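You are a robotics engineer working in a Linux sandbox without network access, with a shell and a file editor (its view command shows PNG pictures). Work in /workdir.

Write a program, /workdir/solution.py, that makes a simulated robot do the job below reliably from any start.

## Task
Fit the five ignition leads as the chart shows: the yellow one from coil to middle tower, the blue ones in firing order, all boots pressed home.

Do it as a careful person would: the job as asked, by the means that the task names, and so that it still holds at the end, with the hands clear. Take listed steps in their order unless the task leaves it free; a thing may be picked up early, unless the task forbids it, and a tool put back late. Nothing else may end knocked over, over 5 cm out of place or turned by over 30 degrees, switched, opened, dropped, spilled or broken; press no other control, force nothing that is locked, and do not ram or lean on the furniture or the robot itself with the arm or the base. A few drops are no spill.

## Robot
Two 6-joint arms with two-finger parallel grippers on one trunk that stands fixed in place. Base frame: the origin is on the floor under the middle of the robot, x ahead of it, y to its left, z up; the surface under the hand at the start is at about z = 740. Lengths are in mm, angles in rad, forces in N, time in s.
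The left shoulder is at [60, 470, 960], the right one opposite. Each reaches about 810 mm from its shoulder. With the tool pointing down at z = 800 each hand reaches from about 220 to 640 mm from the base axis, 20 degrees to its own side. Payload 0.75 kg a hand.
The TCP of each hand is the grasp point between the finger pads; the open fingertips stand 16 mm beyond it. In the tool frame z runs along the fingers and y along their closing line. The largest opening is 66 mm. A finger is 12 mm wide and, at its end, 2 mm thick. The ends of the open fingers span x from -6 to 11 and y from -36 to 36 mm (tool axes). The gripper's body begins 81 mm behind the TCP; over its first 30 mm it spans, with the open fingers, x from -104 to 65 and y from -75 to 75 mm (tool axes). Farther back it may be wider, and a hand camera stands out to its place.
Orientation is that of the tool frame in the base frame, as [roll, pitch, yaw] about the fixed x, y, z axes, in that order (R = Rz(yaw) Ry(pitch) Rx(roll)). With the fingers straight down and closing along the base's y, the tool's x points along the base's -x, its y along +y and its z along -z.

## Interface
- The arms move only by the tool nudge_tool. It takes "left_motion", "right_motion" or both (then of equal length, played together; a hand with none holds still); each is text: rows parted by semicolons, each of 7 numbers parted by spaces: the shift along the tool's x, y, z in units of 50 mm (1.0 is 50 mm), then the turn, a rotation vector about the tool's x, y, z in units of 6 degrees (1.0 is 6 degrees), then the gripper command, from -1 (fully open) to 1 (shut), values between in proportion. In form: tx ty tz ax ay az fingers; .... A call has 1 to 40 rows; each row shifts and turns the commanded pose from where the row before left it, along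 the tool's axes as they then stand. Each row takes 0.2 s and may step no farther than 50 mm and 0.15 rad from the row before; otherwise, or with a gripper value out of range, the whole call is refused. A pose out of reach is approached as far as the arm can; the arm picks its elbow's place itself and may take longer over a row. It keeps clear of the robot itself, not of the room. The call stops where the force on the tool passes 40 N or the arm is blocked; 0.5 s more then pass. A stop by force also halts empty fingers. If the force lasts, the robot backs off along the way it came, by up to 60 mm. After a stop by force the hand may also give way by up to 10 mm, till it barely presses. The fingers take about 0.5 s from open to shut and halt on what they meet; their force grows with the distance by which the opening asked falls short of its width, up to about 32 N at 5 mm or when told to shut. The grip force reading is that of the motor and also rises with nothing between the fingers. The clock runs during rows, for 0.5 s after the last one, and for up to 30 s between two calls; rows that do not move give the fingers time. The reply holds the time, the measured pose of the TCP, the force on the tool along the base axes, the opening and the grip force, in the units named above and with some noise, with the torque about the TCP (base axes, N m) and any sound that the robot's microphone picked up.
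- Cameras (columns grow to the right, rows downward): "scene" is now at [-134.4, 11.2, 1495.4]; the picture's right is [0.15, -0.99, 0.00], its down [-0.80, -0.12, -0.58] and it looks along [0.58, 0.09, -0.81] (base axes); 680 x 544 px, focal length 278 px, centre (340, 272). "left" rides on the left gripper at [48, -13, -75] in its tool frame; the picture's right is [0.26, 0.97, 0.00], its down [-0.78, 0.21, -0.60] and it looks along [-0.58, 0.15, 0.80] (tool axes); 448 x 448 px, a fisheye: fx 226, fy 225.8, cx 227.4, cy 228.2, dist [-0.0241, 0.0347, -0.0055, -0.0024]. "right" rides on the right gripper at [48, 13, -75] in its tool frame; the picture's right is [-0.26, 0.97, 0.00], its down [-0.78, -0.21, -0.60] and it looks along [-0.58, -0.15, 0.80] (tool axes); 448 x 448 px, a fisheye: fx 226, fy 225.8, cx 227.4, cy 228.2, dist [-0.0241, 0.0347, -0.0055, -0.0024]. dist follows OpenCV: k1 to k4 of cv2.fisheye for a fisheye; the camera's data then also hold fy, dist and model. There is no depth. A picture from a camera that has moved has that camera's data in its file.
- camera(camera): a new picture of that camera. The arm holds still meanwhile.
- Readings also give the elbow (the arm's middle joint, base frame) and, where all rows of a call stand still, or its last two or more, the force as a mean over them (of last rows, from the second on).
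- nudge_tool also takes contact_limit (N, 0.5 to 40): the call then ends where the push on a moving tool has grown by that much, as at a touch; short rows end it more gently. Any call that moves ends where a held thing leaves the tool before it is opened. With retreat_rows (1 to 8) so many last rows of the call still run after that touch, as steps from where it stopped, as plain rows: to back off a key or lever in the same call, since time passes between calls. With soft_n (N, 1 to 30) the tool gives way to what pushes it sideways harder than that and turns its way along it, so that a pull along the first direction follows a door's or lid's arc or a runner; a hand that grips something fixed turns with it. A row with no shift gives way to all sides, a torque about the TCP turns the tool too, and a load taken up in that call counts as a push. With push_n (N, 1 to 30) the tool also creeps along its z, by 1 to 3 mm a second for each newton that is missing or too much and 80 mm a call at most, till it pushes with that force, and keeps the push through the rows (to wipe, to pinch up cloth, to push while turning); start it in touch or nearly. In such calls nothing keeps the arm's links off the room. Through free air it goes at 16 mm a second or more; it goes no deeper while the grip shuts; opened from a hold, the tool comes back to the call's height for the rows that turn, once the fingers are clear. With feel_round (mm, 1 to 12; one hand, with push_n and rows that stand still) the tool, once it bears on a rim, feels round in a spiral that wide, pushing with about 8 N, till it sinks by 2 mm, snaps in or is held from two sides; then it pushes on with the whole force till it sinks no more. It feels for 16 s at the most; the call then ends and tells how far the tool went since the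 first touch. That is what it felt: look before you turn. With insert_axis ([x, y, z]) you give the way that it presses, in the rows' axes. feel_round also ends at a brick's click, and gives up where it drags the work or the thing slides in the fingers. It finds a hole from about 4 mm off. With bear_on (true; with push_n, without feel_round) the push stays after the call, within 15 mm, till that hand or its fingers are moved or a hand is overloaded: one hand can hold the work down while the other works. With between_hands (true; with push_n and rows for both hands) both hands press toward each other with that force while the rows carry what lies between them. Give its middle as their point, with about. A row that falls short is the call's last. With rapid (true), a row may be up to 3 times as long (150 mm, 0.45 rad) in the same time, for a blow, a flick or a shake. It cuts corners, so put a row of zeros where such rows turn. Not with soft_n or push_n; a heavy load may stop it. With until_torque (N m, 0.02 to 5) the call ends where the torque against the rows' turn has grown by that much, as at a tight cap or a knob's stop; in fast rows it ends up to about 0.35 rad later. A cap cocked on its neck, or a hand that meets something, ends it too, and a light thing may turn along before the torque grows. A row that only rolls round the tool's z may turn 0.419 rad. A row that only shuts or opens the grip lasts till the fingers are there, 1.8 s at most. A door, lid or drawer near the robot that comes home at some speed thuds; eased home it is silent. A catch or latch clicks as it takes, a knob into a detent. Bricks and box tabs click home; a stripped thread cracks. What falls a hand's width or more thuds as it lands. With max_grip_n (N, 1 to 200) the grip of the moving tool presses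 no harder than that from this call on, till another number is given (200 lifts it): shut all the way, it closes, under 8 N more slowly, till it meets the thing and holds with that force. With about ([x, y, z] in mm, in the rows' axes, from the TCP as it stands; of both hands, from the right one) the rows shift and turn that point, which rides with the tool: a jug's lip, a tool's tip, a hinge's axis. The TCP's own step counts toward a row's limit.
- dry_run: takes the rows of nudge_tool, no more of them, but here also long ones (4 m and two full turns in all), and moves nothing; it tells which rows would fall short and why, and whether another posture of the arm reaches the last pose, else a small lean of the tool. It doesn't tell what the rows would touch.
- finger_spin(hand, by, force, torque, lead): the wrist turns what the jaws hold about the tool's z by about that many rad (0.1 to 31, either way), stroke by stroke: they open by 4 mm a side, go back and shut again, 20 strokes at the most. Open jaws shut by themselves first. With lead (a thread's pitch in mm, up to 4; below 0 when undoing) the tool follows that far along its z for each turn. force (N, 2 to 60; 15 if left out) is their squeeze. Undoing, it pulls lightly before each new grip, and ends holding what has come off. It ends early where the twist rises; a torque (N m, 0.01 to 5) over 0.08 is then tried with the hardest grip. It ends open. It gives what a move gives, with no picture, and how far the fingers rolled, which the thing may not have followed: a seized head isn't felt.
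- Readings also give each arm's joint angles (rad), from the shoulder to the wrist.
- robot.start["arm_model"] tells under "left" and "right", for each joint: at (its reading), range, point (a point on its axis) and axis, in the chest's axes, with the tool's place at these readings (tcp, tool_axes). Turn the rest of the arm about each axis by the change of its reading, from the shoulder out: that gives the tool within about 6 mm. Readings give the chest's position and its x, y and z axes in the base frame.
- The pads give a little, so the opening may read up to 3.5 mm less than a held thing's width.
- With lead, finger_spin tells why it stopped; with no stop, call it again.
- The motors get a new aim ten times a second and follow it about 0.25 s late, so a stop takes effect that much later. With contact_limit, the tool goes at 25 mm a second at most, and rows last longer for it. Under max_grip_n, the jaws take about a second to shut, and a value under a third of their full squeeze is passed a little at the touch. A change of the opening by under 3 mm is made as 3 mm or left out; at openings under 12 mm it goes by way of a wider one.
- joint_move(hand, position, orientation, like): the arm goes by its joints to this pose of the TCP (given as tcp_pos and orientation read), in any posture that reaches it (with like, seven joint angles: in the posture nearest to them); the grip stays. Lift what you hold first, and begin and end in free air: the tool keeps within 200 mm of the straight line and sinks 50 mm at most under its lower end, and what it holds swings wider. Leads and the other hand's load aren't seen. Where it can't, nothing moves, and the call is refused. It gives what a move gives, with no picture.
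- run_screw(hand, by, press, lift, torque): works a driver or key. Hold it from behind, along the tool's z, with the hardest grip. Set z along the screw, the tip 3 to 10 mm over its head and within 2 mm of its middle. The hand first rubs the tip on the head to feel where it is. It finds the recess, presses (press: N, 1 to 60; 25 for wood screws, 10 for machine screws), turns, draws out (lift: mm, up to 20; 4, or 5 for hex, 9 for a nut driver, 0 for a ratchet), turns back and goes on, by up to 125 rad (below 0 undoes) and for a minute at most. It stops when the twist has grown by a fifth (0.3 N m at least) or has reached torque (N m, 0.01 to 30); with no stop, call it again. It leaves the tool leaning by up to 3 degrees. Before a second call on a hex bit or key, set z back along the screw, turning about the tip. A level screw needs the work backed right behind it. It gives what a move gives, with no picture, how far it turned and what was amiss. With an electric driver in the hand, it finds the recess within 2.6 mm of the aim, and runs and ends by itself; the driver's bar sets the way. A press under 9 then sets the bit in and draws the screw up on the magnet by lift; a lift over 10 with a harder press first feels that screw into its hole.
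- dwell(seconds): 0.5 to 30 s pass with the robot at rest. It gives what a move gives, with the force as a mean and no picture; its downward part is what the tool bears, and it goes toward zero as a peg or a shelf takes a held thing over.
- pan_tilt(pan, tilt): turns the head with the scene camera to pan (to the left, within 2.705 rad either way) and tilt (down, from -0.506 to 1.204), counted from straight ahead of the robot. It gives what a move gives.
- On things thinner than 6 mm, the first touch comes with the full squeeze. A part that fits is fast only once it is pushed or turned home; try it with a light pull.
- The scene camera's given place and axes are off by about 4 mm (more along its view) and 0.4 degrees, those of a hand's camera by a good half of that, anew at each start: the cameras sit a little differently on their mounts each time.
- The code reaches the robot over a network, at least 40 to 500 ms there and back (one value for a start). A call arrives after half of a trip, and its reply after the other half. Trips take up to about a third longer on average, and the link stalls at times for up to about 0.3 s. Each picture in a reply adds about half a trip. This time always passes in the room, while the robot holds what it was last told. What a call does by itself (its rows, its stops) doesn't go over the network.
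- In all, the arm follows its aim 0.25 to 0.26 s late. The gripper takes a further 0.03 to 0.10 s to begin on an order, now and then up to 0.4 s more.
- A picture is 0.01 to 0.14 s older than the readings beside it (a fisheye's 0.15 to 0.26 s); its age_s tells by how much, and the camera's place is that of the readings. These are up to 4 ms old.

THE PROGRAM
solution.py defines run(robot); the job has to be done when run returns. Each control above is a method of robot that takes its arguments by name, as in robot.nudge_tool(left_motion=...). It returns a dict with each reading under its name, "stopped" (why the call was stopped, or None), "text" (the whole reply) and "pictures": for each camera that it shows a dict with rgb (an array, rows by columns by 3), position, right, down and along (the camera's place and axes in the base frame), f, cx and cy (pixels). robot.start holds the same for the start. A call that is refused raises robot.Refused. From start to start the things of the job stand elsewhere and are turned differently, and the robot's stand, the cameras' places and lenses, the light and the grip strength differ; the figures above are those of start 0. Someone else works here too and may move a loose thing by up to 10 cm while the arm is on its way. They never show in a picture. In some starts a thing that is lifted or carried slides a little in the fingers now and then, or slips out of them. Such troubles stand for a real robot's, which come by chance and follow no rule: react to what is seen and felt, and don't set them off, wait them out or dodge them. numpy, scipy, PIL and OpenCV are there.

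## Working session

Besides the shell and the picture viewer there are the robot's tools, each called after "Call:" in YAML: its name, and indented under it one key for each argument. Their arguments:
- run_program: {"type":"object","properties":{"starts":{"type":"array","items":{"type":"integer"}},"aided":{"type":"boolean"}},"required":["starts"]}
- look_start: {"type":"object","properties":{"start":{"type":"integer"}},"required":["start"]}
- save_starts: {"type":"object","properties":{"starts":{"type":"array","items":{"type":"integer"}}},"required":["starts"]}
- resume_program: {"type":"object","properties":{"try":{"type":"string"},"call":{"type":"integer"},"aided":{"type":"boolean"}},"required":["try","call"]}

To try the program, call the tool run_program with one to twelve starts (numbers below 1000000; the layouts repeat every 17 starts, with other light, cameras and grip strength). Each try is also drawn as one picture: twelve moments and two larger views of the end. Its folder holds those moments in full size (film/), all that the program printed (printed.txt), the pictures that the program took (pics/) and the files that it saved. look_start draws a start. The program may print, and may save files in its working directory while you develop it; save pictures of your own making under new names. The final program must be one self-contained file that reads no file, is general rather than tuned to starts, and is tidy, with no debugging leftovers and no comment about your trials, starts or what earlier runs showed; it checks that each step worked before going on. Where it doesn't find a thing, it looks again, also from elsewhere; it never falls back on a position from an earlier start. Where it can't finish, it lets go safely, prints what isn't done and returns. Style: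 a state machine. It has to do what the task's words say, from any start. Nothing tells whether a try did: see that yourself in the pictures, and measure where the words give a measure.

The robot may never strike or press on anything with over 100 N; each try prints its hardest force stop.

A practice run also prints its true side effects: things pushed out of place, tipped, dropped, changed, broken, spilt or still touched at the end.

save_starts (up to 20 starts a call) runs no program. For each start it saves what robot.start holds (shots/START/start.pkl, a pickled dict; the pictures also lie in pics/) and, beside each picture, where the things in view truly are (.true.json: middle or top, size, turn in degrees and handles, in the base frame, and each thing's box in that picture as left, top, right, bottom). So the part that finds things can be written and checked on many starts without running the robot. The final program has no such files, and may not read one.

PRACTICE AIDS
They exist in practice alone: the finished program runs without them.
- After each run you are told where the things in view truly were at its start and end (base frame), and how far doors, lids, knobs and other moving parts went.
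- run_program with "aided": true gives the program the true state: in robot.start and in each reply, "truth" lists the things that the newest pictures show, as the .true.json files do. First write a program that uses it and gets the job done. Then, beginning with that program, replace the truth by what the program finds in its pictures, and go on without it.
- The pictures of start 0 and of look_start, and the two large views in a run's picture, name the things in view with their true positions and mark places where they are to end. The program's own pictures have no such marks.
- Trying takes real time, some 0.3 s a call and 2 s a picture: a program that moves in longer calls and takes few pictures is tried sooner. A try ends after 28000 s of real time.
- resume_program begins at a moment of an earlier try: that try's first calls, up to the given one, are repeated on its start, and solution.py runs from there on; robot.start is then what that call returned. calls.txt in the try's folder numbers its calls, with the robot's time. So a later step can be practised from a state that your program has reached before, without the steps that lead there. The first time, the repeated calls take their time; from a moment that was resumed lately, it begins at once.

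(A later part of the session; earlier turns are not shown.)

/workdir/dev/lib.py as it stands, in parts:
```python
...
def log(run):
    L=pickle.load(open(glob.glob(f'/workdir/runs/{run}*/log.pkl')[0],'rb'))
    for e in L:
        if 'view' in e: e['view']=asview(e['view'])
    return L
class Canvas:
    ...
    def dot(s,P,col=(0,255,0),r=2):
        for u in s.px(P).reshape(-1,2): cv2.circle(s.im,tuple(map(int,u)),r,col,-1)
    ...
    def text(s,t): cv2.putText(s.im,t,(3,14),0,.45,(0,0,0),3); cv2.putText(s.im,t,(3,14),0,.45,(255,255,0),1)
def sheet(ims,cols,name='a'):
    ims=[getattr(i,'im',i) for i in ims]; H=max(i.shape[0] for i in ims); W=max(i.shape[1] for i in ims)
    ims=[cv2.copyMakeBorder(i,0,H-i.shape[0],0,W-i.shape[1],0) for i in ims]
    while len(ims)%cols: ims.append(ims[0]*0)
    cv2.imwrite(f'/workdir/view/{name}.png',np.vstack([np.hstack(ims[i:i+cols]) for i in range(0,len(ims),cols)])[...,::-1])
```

```bash
cd /workdir && ls && cat build.sh && wc -l parts/* dev/* && cat parts/1_base.py
```

```text
__pycache__
ak.py
ba0.py
build.sh
dev
ex_head.py
geo.py
kin.py
lr.sh
mont.py
mp.py
parts
pics
runs
shots
solution.py
start0
tmp
view
#!/bin/bash
# build.sh [dev files...]
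cd /workdir; cat parts/*.py > solution.py; for f in "$@"; do cat dev/$f.py >> solution.py; done; python3 -m py_compile solution.py
  167 parts/1_base.py
  142 parts/2_engine.py
  215 parts/4_arms.py
   91 dev/e0.py
   24 dev/e1.py
   21 dev/e2.py
   17 dev/f1.py
    9 dev/f2.py
   23 dev/hooks.py
   36 dev/k1.py
   26 dev/lib.py
   13 dev/o1.py
   13 dev/surv.py
   44 dev/x1.py
   14 dev/x2.py
   19 dev/x3.py
  874 total
"""Fits the five ignition leads: coil to middle tower, and the plug leads in firing order.

The arms are first calibrated against the holes and bolts of the engine.  Each lead is then
lifted by one boot till it hangs free, the other hand takes the hanging end, and the boots are
steered into their holes by the hand cameras and pressed till they click.
Lengths are in mm, angles in rad, and all places in the base frame unless said otherwise.
"""
import itertools

import cv2
import numpy as np
from scipy.optimize import least_squares, linear_sum_assignment
from scipy.sparse import coo_matrix
from scipy.sparse.csgraph import dijkstra
from scipy.spatial.transform import Rotation

rad = np.radians
norm = np.linalg.norm
AHEAD, LEFT, UP = np.eye(3)


# ---------------------------------------------------------------- geometry

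def unit(v):
    v = np.asarray(v, float)
    return v / np.maximum(norm(v, axis=-1, keepdims=True), 1e-12)


def turn(vector):
    return Rotation.from_rotvec(vector).as_matrix()


def turn_vector(matrix):
    return Rotation.from_matrix(matrix).as_rotvec()


def about_y(a):
    return np.array([[np.cos(a), 0, np.sin(a)], [0, 1, 0], [-np.sin(a), 0, np.cos(a)]])


def about_z(a):
    return np.array([[np.cos(a), -np.sin(a), 0], [np.sin(a), np.cos(a), 0], [0, 0, 1]])


def heading(azimuth):
    return np.array([np.cos(azimuth), np.sin(azimuth), 0])


def across(v, axis):
    """The part of v that is square to the unit vector axis."""
    return v - axis * np.sum(v * axis, axis=-1, keepdims=True)


def grip_axes(tip, side, tilt):
    """Tool axes for a boot that points along tip.

    The fingers come in along side, leaning toward the tip by tilt; the tip is on the camera's side.
    """
    side = unit(across(side, tip))
    x = np.cos(tilt) * tip - np.sin(tilt) * side
    z = np.sin(tilt) * tip + np.cos(tilt) * side
    return np.array([x, np.cross(z, x), z]).T


def facing(azimuth, dip):
    """Tool axes with the fingers toward azimuth, dip below level, and the camera underneath."""
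    return grip_axes(-UP, heading(azimuth), dip)


def grid(*axes):
    return np.stack(np.meshgrid(*axes, indexing='ij'), -1).reshape(-1, len(axes))


class Chain:
    """Closed-form kinematics of a waist, shoulder, elbow and three-axis wrist."""

    def __init__(self, model, chest):
        points = np.array(model['point'])
        upper, reach = points[3] - points[1], points[5] - points[1]
        self.shoulder = points[1] + chest
        self.sense = np.sign(model['axis'][0][2])
        self.upper, self.fore = norm(upper), norm(points[5] - points[3])
        self.hand = norm(model['tcp'] - points[5])
        self.bend = np.arccos(upper[2] / self.upper) * np.sign(upper[:2] @ reach[:2]) - model['at'][1]
        self.low, self.high = np.delete(model['range'], 2, axis=0).T

    def links(self, q):
        waist = about_z(self.sense * q[0])
        fore = waist @ about_y(q[1] + q[2])
        rolled = fore @ about_z(self.sense * q[3])
        elbow = self.shoulder + self.upper * (waist @ about_y(q[1] + self.bend))[:, 2]
        wrist = elbow + self.fore * fore[:, 2]
        return waist, fore, rolled, elbow, wrist, rolled @ about_y(q[4]) @ about_z(self.sense * q[5])

    def pose(self, q):
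        *_, wrist, axes = self.links(q)
        return wrist + self.hand * axes[:, 2], axes

    def levers(self, q, point):
        """How far a point that rides with the tool moves per radian of each joint (3 x 6)."""
        waist, fore, rolled, elbow, wrist, axes = self.links(q)
        spins = [self.sense * UP, waist[:, 1], waist[:, 1],
                 self.sense * fore[:, 2], rolled[:, 1], self.sense * axes[:, 2]]
        pivots = np.array([self.shoulder, self.shoulder, elbow, wrist, wrist, wrist])
        return np.cross(spins, point - pivots).T

    def joints(self, place, axes):
        """The posture with the elbow up and the wrist bent forward; stretched if out of reach."""
        w = place - self.hand * axes[:, 2] - self.shoulder
        elbow = np.arccos(np.clip((w @ w - self.upper ** 2 - self.fore ** 2) / (2 * self.upper * self.fore), -1, 1))
        lift = (np.arctan2(np.hypot(w[0], w[1]), w[2])
                - np.arctan2(self.fore * np.sin(elbow), self.upper + self.fore * np.cos(elbow)))
        waist = np.arctan2(w[1], w[0])
        m = (about_z(waist) @ about_y(lift + elbow)).T @ axes
        return np.array([self.sense * waist, lift - self.bend, elbow + self.bend,
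                         self.sense * np.arctan2(m[1, 2], m[0, 2]), np.arccos(np.clip(m[2, 2], -1, 1)),
                         self.sense * np.arctan2(m[2, 1], -m[2, 0])])

    def slack(self, q):
        """How far a posture is from the joint limits and from a straight elbow or wrist."""
        return min((q - self.low).min(), (self.high - q).min(), q[2] - self.bend - .2, q[4] - .2)


class View:
    """A picture with the place and axes of its camera."""

    def __init__(self, picture):
        self.rgb = np.asarray(picture['rgb'], np.float32)
        self.place = np.array(picture['position'], float)
        u, _, v = np.linalg.svd(np.array([picture['right'], picture['down'], picture['along']]).T)
        self.axes = u @ v
        self.focal = np.array([picture['f'], picture.get('fy', picture['f'])])
        self.centre = np.array([picture['cx'], picture['cy']]) - .5
        self.fisheye = picture['dist'] if picture.get('model') == 'fisheye' else None

    def pixels(self, points):
        p = (points - self.place) @ self.axes
        if self.fisheye is None:
            scale = 1 / np.maximum(p[..., 2], 1e-6)
        else:
            radius = np.hypot(p[..., 0], p[..., 1]) + 1e-9
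            angle = np.minimum(np.arctan2(radius, p[..., 2]), 1.5)
            scale = angle * np.polyval([*self.fisheye[::-1], 1], angle * angle) / radius
        return self.centre + self.focal * p[..., :2] * scale[..., None]

    def sample(self, image, points):
        """The values of an image of this view at an array of points with two or more dimensions."""
        return read_pixels(image, self.pixels(points))

    def sees(self, points, margin=1.02):
        """Whether points lie within the lens's field."""
        pixel = self.pixels(points)
        inside = ((pixel > 3) & (pixel < np.array(self.rgb.shape[1::-1]) - 4)).all(-1)
        return inside & (unit(points - self.place) @ self.axes[:, 2] > np.cos(margin))


def read_pixels(image, pixels):
    flat = pixels.reshape(-1, 2).astype(np.float32)
    rows = np.resize(flat, (len(flat) // 1024 + 1, 1024, 2))
    values = cv2.remap(image, rows, None, cv2.INTER_LINEAR)
    return values.reshape(-1, *image.shape[2:])[:len(flat)].reshape(pixels.shape[:-1] + image.shape[2:])


def ramp(value, low, high):
    return np.clip((value - low) / (high - low), 0, 1).astype(np.float32)
```

```bash
cd /workdir && cat parts/2_engine.py
```

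```text
# ---------------------------------------------------------------- the engine
# Its own frame has the origin on the floor under the middle tower, and the axes of the base.

TABLE = 740.
BLACK, PALE, GREY = (20, 19, 20), (150, 140, 142), (105, 103, 105)
RED, BROWN = (160, 40, 40), (115, 52, 42)
RINGS = {'well': ((6.3, BLACK), (7.6, PALE), (11, RED)),
         'tower': ((4.2, BLACK), (5.3, PALE), (8, BROWN)),
         'port': ((11, BLACK), (14, GREY)),
         'bolt': ((3.8, (125, 110, 110)), (6.5, RED))}
FIRING_ORDER = (1, 3, 4, 2)
MARKS = {'middle tower': ('tower', (0, 0, 836)), 'coil': ('tower', (5, -111.7, 848))}
for step, number in enumerate(FIRING_ORDER):
    MARKS[f'tower {number}'] = 'tower', 34.9 * heading(rad(45 - 90 * step)) + 836 * UP
    MARKS[f'plug {number}'] = 'well', (0, 434.6 - 80 * number, 818.1)
    MARKS[f'port {number}'] = 'port', (-55.7, 434.6 - 80 * number, 764.2)
for number, along in enumerate((374.6, 294.6, 234.6, 174.6, 94.6)):
    MARKS[f'bolt {number}'] = 'bolt', (-47.6, along, 788.3)
BLOCKS = np.array([[(-67, -160, 700), (67, 424, 748)], [(-56, 68, 700), (56, 402, 789)],
                   [(-43, 78, 700), (43, 391, 819)], [(-47, -47, 700), (47, 47, 817)],
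                   [(-34, -34, 700), (34, 34, 836)], [(-18, -135, 700), (28, -89, 832)],
                   [(-4, -121, 700), (14, -103, 848)]], float)


def ring_template(kind):
    """A zero-mean picture of a round mark, its mask and its pitch in mm per pixel."""
    outer, ground = RINGS[kind][-1]
    pitch = outer / 18
    radius = np.hypot(*np.mgrid[-18:19, -18:19]) * pitch
    template = np.ones(radius.shape + (3,)) * ground
    for edge, colour in RINGS[kind][-2::-1]:
        template += ramp(edge - radius, -1.25 * pitch, 1.25 * pitch)[..., None] * (colour - template)
    mask = radius <= outer
    template = (template - template[mask].mean(0)) * mask[..., None]
    return (template / norm(template)).astype(np.float32), mask.astype(np.float32), pitch


class Engine:
    """Where the engine stands, and how its round marks are found in pictures."""

    def __init__(self, x, y, yaw):
        self.state = np.array([x, y, 0., yaw])

    @property
    def axes(self):
        return about_z(self.state[3])

    @property
    def table(self):
        return TABLE + self.state[2]

    def at(self, local):
        return self.state[:3] + np.asarray(local, float) @ self.axes.T

    def mark(self, name):
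        return self.at(MARKS[name][1])

    def clearance(self, points):
        """The distance of each point from the engine, negative inside it."""
        local = ((points - self.state[:3]) @ self.axes)[..., None, :]
        gaps = np.maximum(BLOCKS[:, 0] - local, local - BLOCKS[:, 1])
        return (norm(np.maximum(gaps, 0), axis=-1) + np.minimum(gaps.max(-1), 0)).min(-1)

    @classmethod
    def find(cls, view):
        """Finds the red cover in a picture of the scene; None if it is not there."""
        r, g, b = np.moveaxis(view.rgb + 8, -1, 0)
        red = ramp(r / np.maximum(g, b), 1.6, 2.3) * ramp(r, 60, 90)
        dark = cv2.GaussianBlur(ramp(view.rgb.max(2), 130, 20), (0, 0), .8)
        run = np.linspace(88, 381, 12)
        cues = [(red, 1, grid([-30, -15, 12], run, [815])),
                (red, -1, np.r_[grid([46], run, [815]), grid([-58], run, [762]), grid([-25, 0, 25], [66, 403], [815])]),
                (dark, 1, np.array([place for kind, place in MARKS.values() if kind in ('well', 'port')]))]

        def match(places, yaws):
            score = np.array([sum(weight * view.sample(image, places[:, None] + points @ about_z(yaw).T).mean(1)
                                  for image, weight, points in cues) for yaw in yaws])
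            k, i = np.unravel_index(score.argmax(), score.shape)
            return score[k, i], places[i], yaws[k]

        _, place, yaw = match(grid(np.arange(380, 720, 6.), np.arange(-400, 150, 6.), [0]), rad(np.arange(-12, 13, 3)))
        near = np.arange(-12, 12.1, 1)
        score, place, yaw = match(place + grid(near, near, [0]), yaw + rad(near / 4))
        return cls(place[0], place[1], yaw) if score > .9 else None

    def plane(self, name):
        """Two axes in the face of a mark."""
        return self.axes.T[1:] if MARKS[name][0] == 'port' else self.axes.T[:2]

    def shows(self, view, name):
        """Whether a mark faces the camera and is large enough to be measured."""
        kind, ray = MARKS[name][0], self.mark(name) - view.place
        outward = -self.axes[:, 0] if kind == 'port' else UP
        return (view.sees(self.mark(name)) and -unit(ray) @ outward > .22
                and RINGS[kind][0][0] / norm(ray) * view.focal[0] > 2.5)

    def spots(self, view, name, reach):
        """Places within reach of a mark that look like it, as (likeness, place), best first."""
        template, mask, pitch = ring_template(MARKS[name][0])
        half = int(reach / pitch) + 2
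        steps = np.arange(-half - 18, half + 19) * pitch
        u, v = self.plane(name)
        patch = view.sample(view.rgb, self.mark(name) + steps[:, None, None] * u + steps[None, :, None] * v)
        patch -= patch.mean((0, 1))

        def slide(image, kernel):
            return cv2.matchTemplate(np.ascontiguousarray(image), kernel, cv2.TM_CCORR)

        spread = slide((patch ** 2).sum(2), mask) - sum(slide(patch[..., c], mask) ** 2 for c in range(3)) / mask.sum()
        likeness = slide(patch, template) / np.sqrt(np.maximum(spread, 0) + 25 * mask.sum())
        peaks = (likeness == cv2.dilate(likeness, np.ones((9, 9)))) & (likeness > .6)
        found = []
        for i, j in np.argwhere(peaks[1:-1, 1:-1]) + 1:
            shift = [(a - c) / (2 * (a - 2 * b + c) - 1e-9) for a, b, c in (likeness[i - 1:i + 2, j], likeness[i, j - 1:j + 2])]
            found.append((likeness[i, j], self.mark(name) + pitch * ((i - half + shift[0]) * u + (j - half + shift[1]) * v)))
        return sorted(found, key=lambda spot: -spot[0])[:4]

    def sight(self, view, reach):
        """The rays, in the camera's axes, to the marks that show close to where they are expected."""
        rays = {}
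        for name in MARKS:
            if self.shows(view, name):
                for _, place in self.spots(view, name, reach)[:1]:
                    rays[name] = unit(place - view.place) @ view.axes
        return rays

    def sight_widely(self, view):
        """As sight, for a camera that may be several degrees off: takes the rays that agree on a turn."""
        spots = [(name, likeness, place) for name in MARKS if self.shows(view, name)
                 for likeness, place in self.spots(view, name, 15 + .16 * norm(self.mark(name) - view.place))]
        due = unit([self.mark(name) - view.place for name, _, _ in spots])
        seen = unit([place - view.place for _, _, place in spots])
        worth = np.array([likeness - .4 for _, likeness, _ in spots])
        best = np.zeros(len(spots))
        for pair in map(list, itertools.combinations(range(len(spots)), 2)):
            u, _, v = np.linalg.svd(due[pair].T @ seen[pair] + .02 * np.eye(3))
            if np.trace(u @ v) > 1 + 2 * np.cos(.2):
                votes = worth * np.exp(-(norm(due - seen @ (u @ v).T, axis=1) / .035) ** 2)
                best = max(best, votes, key=np.sum)
        return {spots[i][0]: seen[i] @ view.axes for i in np.argsort(best) if best[i] > .1}
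```

```bash
cd /workdir && cat parts/4_arms.py
```

```text
# ---------------------------------------------------------------- arms and motion

STIFFNESS = np.array([100, 200, 250, 40, 120, 25.])     # N m per rad of each joint
SHARED_LAG = np.array([.4, 0, .3, .5, .4, .5])          # how much one way's lag tells of the other's
DEAD = rad(.07)                                         # a joint is not moved by less


class Setback(Exception):
    """A step did not work out."""


class Arm:
    """One arm: its calibration, its motors' friction and what it was last told."""

    def __init__(self, side, start):
        self.side = side
        self.sign = 1 if side == 'left' else -1
        self.chain = Chain(start['arm_model'][side], np.array(start['chest position']))
        self.offset = np.zeros(6)
        self.mount_error = np.zeros(6)
        self.lag = rad([[.12, 1.5, .4, .45, .2, -.1], [-.18, -.55, -.45, .2, -.1, -.25]])
        self.way = np.zeros(6, int)
        self.opening = 66.
        self.read(start)
        self.aim = self.q.copy()
        place, axes = self.chain.pose(self.q)
        camera = View(start['pictures'][side])
        self.mount = (camera.place - place) @ axes, axes.T @ camera.axes

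    def read(self, reply):
        axes = Rotation.from_euler('xyz', reply[self.side + '_orientation']).as_matrix()
        self.q = self.chain.joints(np.array(reply[self.side + '_tcp_pos']), axes)
        self.width = reply[self.side + '_gripper_width']

    def pose(self, q=None):
        """The true place and axes of the tool."""
        return self.chain.pose((self.q if q is None else q) + self.offset)

    def joints(self, place, axes):
        return self.chain.joints(place, axes) - self.offset

    def slack(self, place, axes):
        return self.chain.slack(self.joints(place, axes))

    def camera_pose(self, q):
        place, axes = self.pose(q)
        return (place + axes @ (self.mount[0] + self.mount_error[:3]),
                axes @ turn(self.mount_error[3:]) @ self.mount[1])

    def posture_of(self, view):
        """The joints that a fresh picture's own camera data stand for."""
        axes = view.axes @ self.mount[1].T
        return self.chain.joints(view.place - axes @ self.mount[0], axes)

    def path(self, place, axes, speed=1., start=None):
        """Postures, one a row, that take the tool straight to a pose, easing in and out."""
        start = self.q if start is None else start
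        end = self.joints(place, axes)
        if self.chain.slack(end) < 0:
            raise Setback(f'a pose is out of the {self.side} arm\'s reach')
        origin, postures = self.pose(start)[0], []
        for t in np.linspace(0, 1, 25):
            q = start + (end - start) * t
            for _ in range(4):
                point = self.pose(q)[0]
                levers = self.chain.levers(q + self.offset, point)[:, :3]
                miss = origin + (place - origin) * t - point
                q[:3] += np.linalg.solve(levers.T @ levers + 400 * np.eye(3), levers.T @ miss)
            postures.append(q)
        steps = [max(norm(place - origin) / 24 / 28, np.abs(b - a).max() / .1,
                     norm(turn_vector(self.pose(a)[1].T @ self.pose(b)[1])) / .095)
                 for a, b in zip(postures, postures[1:])]
        length = np.r_[0, np.cumsum(np.array(steps) / speed + 1e-9)]
        rows = int(length[-1] + min(3, length[-1])) + 1
        pace = np.minimum(np.minimum(np.arange(rows), np.arange(rows)[::-1]) + 1, 4)
        marks = np.cumsum(pace) / pace.sum() * length[-1]
        return list(np.array([np.interp(marks, length, joint) for joint in np.transpose(postures)]).T)

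    def lead(self, path):
        """Motor aims for a path: each joint is led by the lag that friction gives it that way."""
        held, aim, aims = self.q, self.aim, []
        self.driven = np.zeros(6, bool)
        for q in path:
            moves = np.abs(q - held) > DEAD
            self.way = np.where(moves, q > held, self.way)
            self.driven |= moves
            held = np.where(moves, q, held)
            aim = np.where(moves, q - self.lag[self.way, range(6)], aim)
            aims.append(aim)
        return aims

    def learn_lag(self):
        """Draws the lags toward what the last free move showed."""
        used = self.way, range(6)
        surprise = np.clip(self.q - self.aim - self.lag[used], -rad(1), rad(1)) * self.driven
        self.lag[used] += .55 * surprise
        self.lag[1 - self.way, range(6)] += SHARED_LAG * surprise
        self.lag = np.clip(self.lag, -rad(2), rad(3.2))

    def fill(self, aims):
        """The aims with rows put in between wherever a step would be too long."""
        filled = [self.aim]
        for aim in aims:
            last = filled[-1]
            (p, a), (r, b) = self.chain.pose(last), self.chain.pose(aim)
            parts = int(max(norm(r - p) / 46, norm(turn_vector(a.T @ b)) / .14)) + 1
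            filled += [last + (aim - last) * (k + 1) / parts for k in range(parts)]
        return filled[1:]

    def rows(self, aims):
        """The text of the rows that lead through the aims."""
        rows = []
        for aim in aims:
            (p, a), (r, b) = self.chain.pose(self.aim), self.chain.pose(aim)
            row = [*(r - p) @ a / 50, *turn_vector(a.T @ b) / rad(6), 1 - self.opening / 33]
            rows.append(' '.join(f'{value:.5f}' for value in row))
            self.aim = aim
        return '; '.join(rows)


class Rig:
    """The robot with both arms, their cameras and their calibration against the engine."""

    def __init__(self, robot):
        self.robot = robot
        self.left, self.right = self.arms = Arm('left', robot.start), Arm('right', robot.start)
        self.engine = None
        self.sightings = []
        self.clicked = False

    def other(self, arm):
        return self.right if arm is self.left else self.left

    def send(self, aims, rest=0):
        """Plays motor aims, a list for each arm that moves, and then rests for some rows."""
        aims = {arm: arm.fill(path) or [arm.aim] for arm, path in aims.items()}
        count = max(map(len, aims.values())) + rest
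        for first in range(0, count, 40):
            chunk = range(first, min(first + 40, count))
            reply = self.robot.nudge_tool(**{
                arm.side + '_motion': arm.rows([path[min(k, len(path) - 1)] for k in chunk])
                for arm, path in aims.items()})
            for arm in self.arms:
                arm.read(reply)
            self.clicked |= any(line.startswith('heard') and ('snap' in line or 'click' in line)
                                for line in reply['text'].splitlines())
            if reply['stopped'] or 'approached as far' in reply['text']:
                for arm in aims:
                    arm.aim = arm.q.copy()
                raise Setback(reply['stopped'] or 'an arm fell short')

    def follow(self, paths, rest=0):
        self.send({arm: arm.lead(path) for arm, path in paths.items()}, rest)
        for arm in paths:
            arm.learn_lag()

    def move(self, arm, place, axes, speed=1., rest=0):
        self.follow({arm: arm.path(place, axes, speed)}, rest)

    def settle(self, arm, place, axes, within=.8):
        """Moves to a pose and makes up for friction till the tool is within so many mm of it."""
        for _ in range(6):
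            self.move(arm, place, axes, .6, rest=1)
            if norm(arm.pose()[0] - place) < within:
                return

    def jaws(self, arm, opening):
        arm.opening = opening
        self.send({arm: []}, rest=3)

    def scene(self):
        return View(self.robot.camera(camera='scene')['pictures']['scene'])

    def look(self, arm):
        """A picture from a hand's camera, with the camera's true place and axes."""
        view = View(self.robot.camera(camera=arm.side)['pictures'][arm.side])
        view.posture = arm.posture_of(view)
        view.place, view.axes = arm.camera_pose(view.posture)
        return view

    def calibrate(self, arm, view, widely=False):
        """Adds the marks in a view to the calibration and corrects the view; gives the rays to them."""
        for reach in ((None, 6, 3) if widely else (4,)):
            rays = self.engine.sight(view, reach) if reach else self.engine.sight_widely(view)
            if len(rays) < (3 if widely else 1):
                return {}
            self.adjust(self.sightings + [(arm, view.posture, rays)])
            view.place, view.axes = arm.camera_pose(view.posture)
        self.sightings.append((arm, view.posture, rays))
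        return rays

    def adjust(self, sightings):
        """Fits the engine's place and the arms' joint offsets and camera mounts to the sightings."""
        spread = np.r_[30, 30, 1.5, rad(3), np.tile(np.r_[rad([1, .5, .5, 3, 3, 3]), [2] * 3, rad([.3] * 3)], 2)]
        centre = np.r_[self.engine.state[:2], 0, self.engine.state[3], np.zeros(24)]
        data = [(arm, posture, np.array([MARKS[name][1] for name in rays]), np.array(list(rays.values())),
                 np.array([[200 if MARKS[name][0] == 'bolt' else 450] for name in rays]))
                for arm, posture, rays in sightings]

        def misses(scaled):
            values = centre + scaled * spread
            self.engine.state = values[:4]
            for arm, own in zip(self.arms, values[4:].reshape(2, 12)):
                arm.offset, arm.mount_error = own[:6], own[6:]
            out = [scaled]
            for arm, posture, marks, rays, weight in data:
                place, axes = arm.camera_pose(posture)
                miss = (unit(self.engine.at(marks) - place) @ axes - rays) * weight
                out.append((miss / (1 + (miss ** 2).sum(1, keepdims=True) / 4) ** .25).ravel())
            return np.concatenate(out)

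        now = np.r_[self.engine.state, np.concatenate([np.r_[arm.offset, arm.mount_error] for arm in self.arms])]
        misses(least_squares(misses, (now - centre) / spread, max_nfev=12, ftol=1e-4).x)
```

```bash
cd /workdir; for f in dev/hooks.py dev/surv.py dev/x3.py dev/lib.py; do echo "=== $f"; cat $f; done
```

```text
=== dev/hooks.py

# ======== development only
import pickle, time
np.set_printoptions(precision=2, suppress=True, linewidth=220)
LOG = []
class Spy:
    def __init__(s, robot): s.r = robot; s.start = robot.start; s.Refused = robot.Refused; s.n = 0; s.truth = robot.start.get('truth'); s.t = 0
    def __getattr__(s, name):
        f = getattr(s.r, name)
        def call(**kw):
            r = f(**kw); s.n += 1; s.last = r if 't' in r else getattr(s, 'last', None); s.t = r.get('t', s.t)
            if name == 'camera': s.truth = r.get('truth')
            extra = [l for l in r['text'].split('\n') if not l.startswith(('left_', 'right_', 'chest', 'head', 't:', 'stops so')) and 'joints allow' not in l]
            if extra and name != 'camera': print('      [%d]' % s.n, extra)
            return r
        return call
    def boots(s):
        t = s.truth; t = t['things'] if isinstance(t, dict) else (t or [])
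        return [b for b in t if 'boot' in b['name']]
def keep(tag, view, **kw):
    d = dict(view.__dict__); d['rgb'] = view.rgb.astype(np.uint8)
    LOG.append(dict(tag=tag, view={k: v for k, v in d.items() if k in ('rgb', 'place', 'axes', 'focal', 'centre', 'fisheye', 'posture')}, **kw))
def save(): pickle.dump(LOG, open('log.pkl', 'wb'))
=== dev/surv.py
def survey(rig):
    E=rig.engine
    for arm,views in ((rig.left,[((-120,270,1000),-10,80),((-55,330,905),-5,60),((-30,225,895),-15,42),((-20,430,910),-75,65),((-190,230,890),-15,58)]),
                      (rig.right,[((-95,50,980),20,80),((-45,0,920),5,62),((-25,0,895),-8,42),((-50,-150,930),70,70),((-190,20,890),5,58)])):
        out=[]
        for i,(p,az,dip) in enumerate(views):
            p=E.at(p); R=facing(rad(az),rad(dip))
            while arm.slack(p,R)<.1: p=p+10*unit(across(arm.chain.shoulder-p,UP))
            rig.move(arm,p,R,rest=1); v=rig.look(arm); rays=rig.calibrate(arm,v,widely=i<2)
            err=[norm(unit(E.mark(n)-v.place)@v.axes-r)*226 for n,r in rays.items()]
            out.append('%d/%.1f'%(len(rays),max(err+[0]))); keep('cal',v,arm=arm.side,E=E.state.copy())
        print(arm.side,out,E.state[:3],np.degrees(E.state[3]).round(2),np.degrees(arm.offset),arm.mount_error[:3])
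        rig.move(arm,np.array([300,380*arm.sign,1050.]),facing(0,rad(90)))
=== dev/x3.py
def run(robot):
    robot=Spy(robot); rig=Rig(robot)
    rig.follow({a:a.path(np.array([300,380*a.sign,1050.]),facing(0,rad(90))) for a in rig.arms})
    v=rig.scene(); rig.engine=E=Engine.find(v); seen=E.state.copy(); B=robot.boots(); tr=robot.truth
    survey(rig); keep('scene',v,truth=tr,seen=seen,E=E.state.copy())
    for arm in rig.arms:
        own=sorted([b for b in B if (b['name'][0]=='p')==(arm.sign>0)],key=lambda b:-b['centre'][0])
        own=[b for b in own if arm.sign*b['centre'][1]>90]
        for b in (own[0],own[-1]):
            c=np.array(b['centre']); d=heading(rad(b['yaw'])+np.pi/2); d*=np.sign(d[1])*arm.sign
            for tilt in (32,20,10,0):
                R=grip_axes(d,-UP,rad(tilt))
                if min(arm.slack(c+h*UP,R) for h in (20,110))>.1: break
            else: continue
            for h in (135,95):
                rig.move(arm,c+h*UP,R,rest=1); keep('boot',rig.look(arm),b=b,all=robot.boots(),E=E.state.copy(),tilt=tilt,arm=arm.side)
            rig.move(arm,c+170*UP,R)
        rig.move(arm,np.array([300,380*arm.sign,1050.]),facing(0,rad(90)))
    save()
=== dev/lib.py
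import sys; sys.path.insert(0,'/workdir')
import glob,pickle,time
exec(''.join(open(f).read() for f in sorted(glob.glob('/workdir/parts/*.py'))))
np.set_printoptions(precision=2,suppress=True,linewidth=220)
def asview(d):
    v=View.__new__(View); v.__dict__.update(d); v.rgb=d['rgb'].astype(np.float32); return v
def log(run):
    L=pickle.load(open(glob.glob(f'/workdir/runs/{run}*/log.pkl')[0],'rb'))
    for e in L:
        if 'view' in e: e['view']=asview(e['view'])
    return L
class Canvas:
    def __init__(s,v,k=2,at=None,half=(224,224),gain=1):
        s.v=v; s.k=k; c=np.array(v.rgb.shape[1::-1])/2 if at is None else v.pixels(np.array(at,float)); s.o=(c-half).astype(int)
        M=np.array([[k,0,-k*s.o[0]+(k-1)/2],[0,k,-k*s.o[1]+(k-1)/2]],float)
        s.im=cv2.warpAffine((255*(v.rgb/255)**(1/gain)).astype(np.uint8),M,(int(2*half[0]*k),int(2*half[1]*k)),flags=cv2.INTER_CUBIC)
    def px(s,P): return ((s.v.pixels(np.array(P,float))-s.o+.5)*s.k).astype(int)
    def dot(s,P,col=(0,255,0),r=2):
        for u in s.px(P).reshape(-1,2): cv2.circle(s.im,tuple(map(int,u)),r,col,-1)
    def line(s,a,b,col=(0,255,0)): cv2.polylines(s.im,[s.px(np.linspace(a,b,8))],False,col)
    def text(s,t): cv2.putText(s.im,t,(3,14),0,.45,(0,0,0),3); cv2.putText(s.im,t,(3,14),0,.45,(255,255,0),1)
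def sheet(ims,cols,name='a'):
    ims=[getattr(i,'im',i) for i in ims]; H=max(i.shape[0] for i in ims); W=max(i.shape[1] for i in ims)
    ims=[cv2.copyMakeBorder(i,0,H-i.shape[0],0,W-i.shape[1],0) for i in ims]
    while len(ims)%cols: ims.append(ims[0]*0)
    cv2.imwrite(f'/workdir/view/{name}.png',np.vstack([np.hstack(ims[i:i+cols]) for i in range(0,len(ims),cols)])[...,::-1])
```

```bash
cd /workdir && cat > dev/v1.py <<'E'
from lib import *
ims=[]
for s in range(9):
    L=log(f'013_start{s}')
    for e in L:
        if e['tag']=='boot':
            c=Canvas(e['view'],.7); c.dot(np.array(e['b']['centre']),r=1); c.text(f"{s} {e['b']['name'][:14]} t{e['tilt']}"); ims.append(c)
print(len(ims)); sheet(ims[:24],6)
print(L[10]['truth'] if L[10]['tag']=='scene' else '')
E
cd dev && python3 v1.py
```

```text
72
[{'name': 'blue plug lead', 'centre': [290.0, 1.0, 744.0], 'corners': [[268.0, 250.0, 749.0], [312.0, -248.0, 748.0], [312.0, -248.0, 748.0], [268.0, 250.0, 749.0]], 'top_z': 750.0}, {'name': 'plug boot', 'centre': [265.0, 281.0, 749.0], 'size': [20.0, 20.0, 66.0], 'yaw': -175.0, 'tilt': 90, 'foot_top_z': [736.0, 762.0]}, {'name': 'tower boot', 'centre': [314.0, -272.0, 748.0], 'size': [17.0, 17.0, 52.0], 'yaw': -175.0, 'tilt': 90, 'foot_top_z': [737.0, 759.0]}, {'name': 'blue plug lead', 'centre': [336.0, 133.0, 744.0], 'corners': [[329.0, -77.0, 748.0], [329.0, -77.0, 748.0], [353.0, 342.0, 749.0], [353.0, 342.0, 749.0]], 'top_z': 750.0}, {'name': 'plug boot', 'centre': [356.0, 373.0, 749.0], 'size': [20.0, 20.0, 66.0], 'yaw': 175.0, 'tilt': 90, 'foot_top_z': [736.0, 762.0]}, {'name': 'tower boot', 'centre': [330.0, -101.0, 748.0], 'size': [17.0, 17.0, 52.0], 'yaw': -178.0, 'tilt': 90, 'foot_top_z': [737.0, 759.0]}, {'name': 'blue plug lead', 'centre': [371.0, -34.0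, 744.0], 'corners': [[368.0, 176.0, 749.0], [378.0, -244.0, 748.0], [378.0, -244.0, 748.0], [368.0, 176.0, 749.0]], 'top_z': 750.0}, {'name': 'plug boot', 'centre': [368.0, 207.0, 749.0], 'size': [20.0, 20.0, 66.0], 'yaw': -180.0, 'tilt': 90, 'foot_top_z': [736.0, 762.0]}, {'name': 'tower boot', 'centre': [379.0, -267.0, 748.0], 'size': [17.0, 17.0, 52.0], 'yaw': -177.0, 'tilt': 90, 'foot_top_z': [737.0, 759.0]}, {'name': 'blue plug lead', 'centre': [437.0, 188.0, 745.0], 'corners': [[414.0, 24.0, 748.0], [414.0, 24.0, 748.0], [460.0, 351.0, 749.0], [460.0, 351.0, 749.0]], 'top_z': 750.0}, {'name': 'plug boot', 'centre': [464.0, 382.0, 749.0], 'size': [20.0, 20.0, 66.0], 'yaw': 172.0, 'tilt': 90, 'foot_top_z': [736.0, 762.0]}, {'name': 'tower boot', 'centre': [411.0, 0.0, 748.0], 'size': [17.0, 17.0, 52.0], 'yaw': 172.0, 'tilt': 90, 'foot_top_z': [737.0, 759.0]}, {'name': 'yellow coil lead', 'centre': [412.0, -284.0, 745.0], 'corners': [[402.0, -164.0, 748.0], [422.0, -403.0, 748.0], [422.0, -403.0, 748.0], [402.0, -164.0, 748.0]], 'top_z': 748.0}, {'name': 'tower boot', 'centre': [400.0, -140.0, 748.0], 'size': [17.0, 17.0, 52.0], 'yaw': -175.0, 'tilt': 90, 'foot_top_z': [737.0, 759.0]}, {'name': 'tower boot', 'centre': [424.0, -427.0, 748.0], 'size': [17.0, 17.0, 52.0], 'yaw': -175.0, 'tilt': 90, 'foot_top_z': [737.0, 759.0]}]
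```

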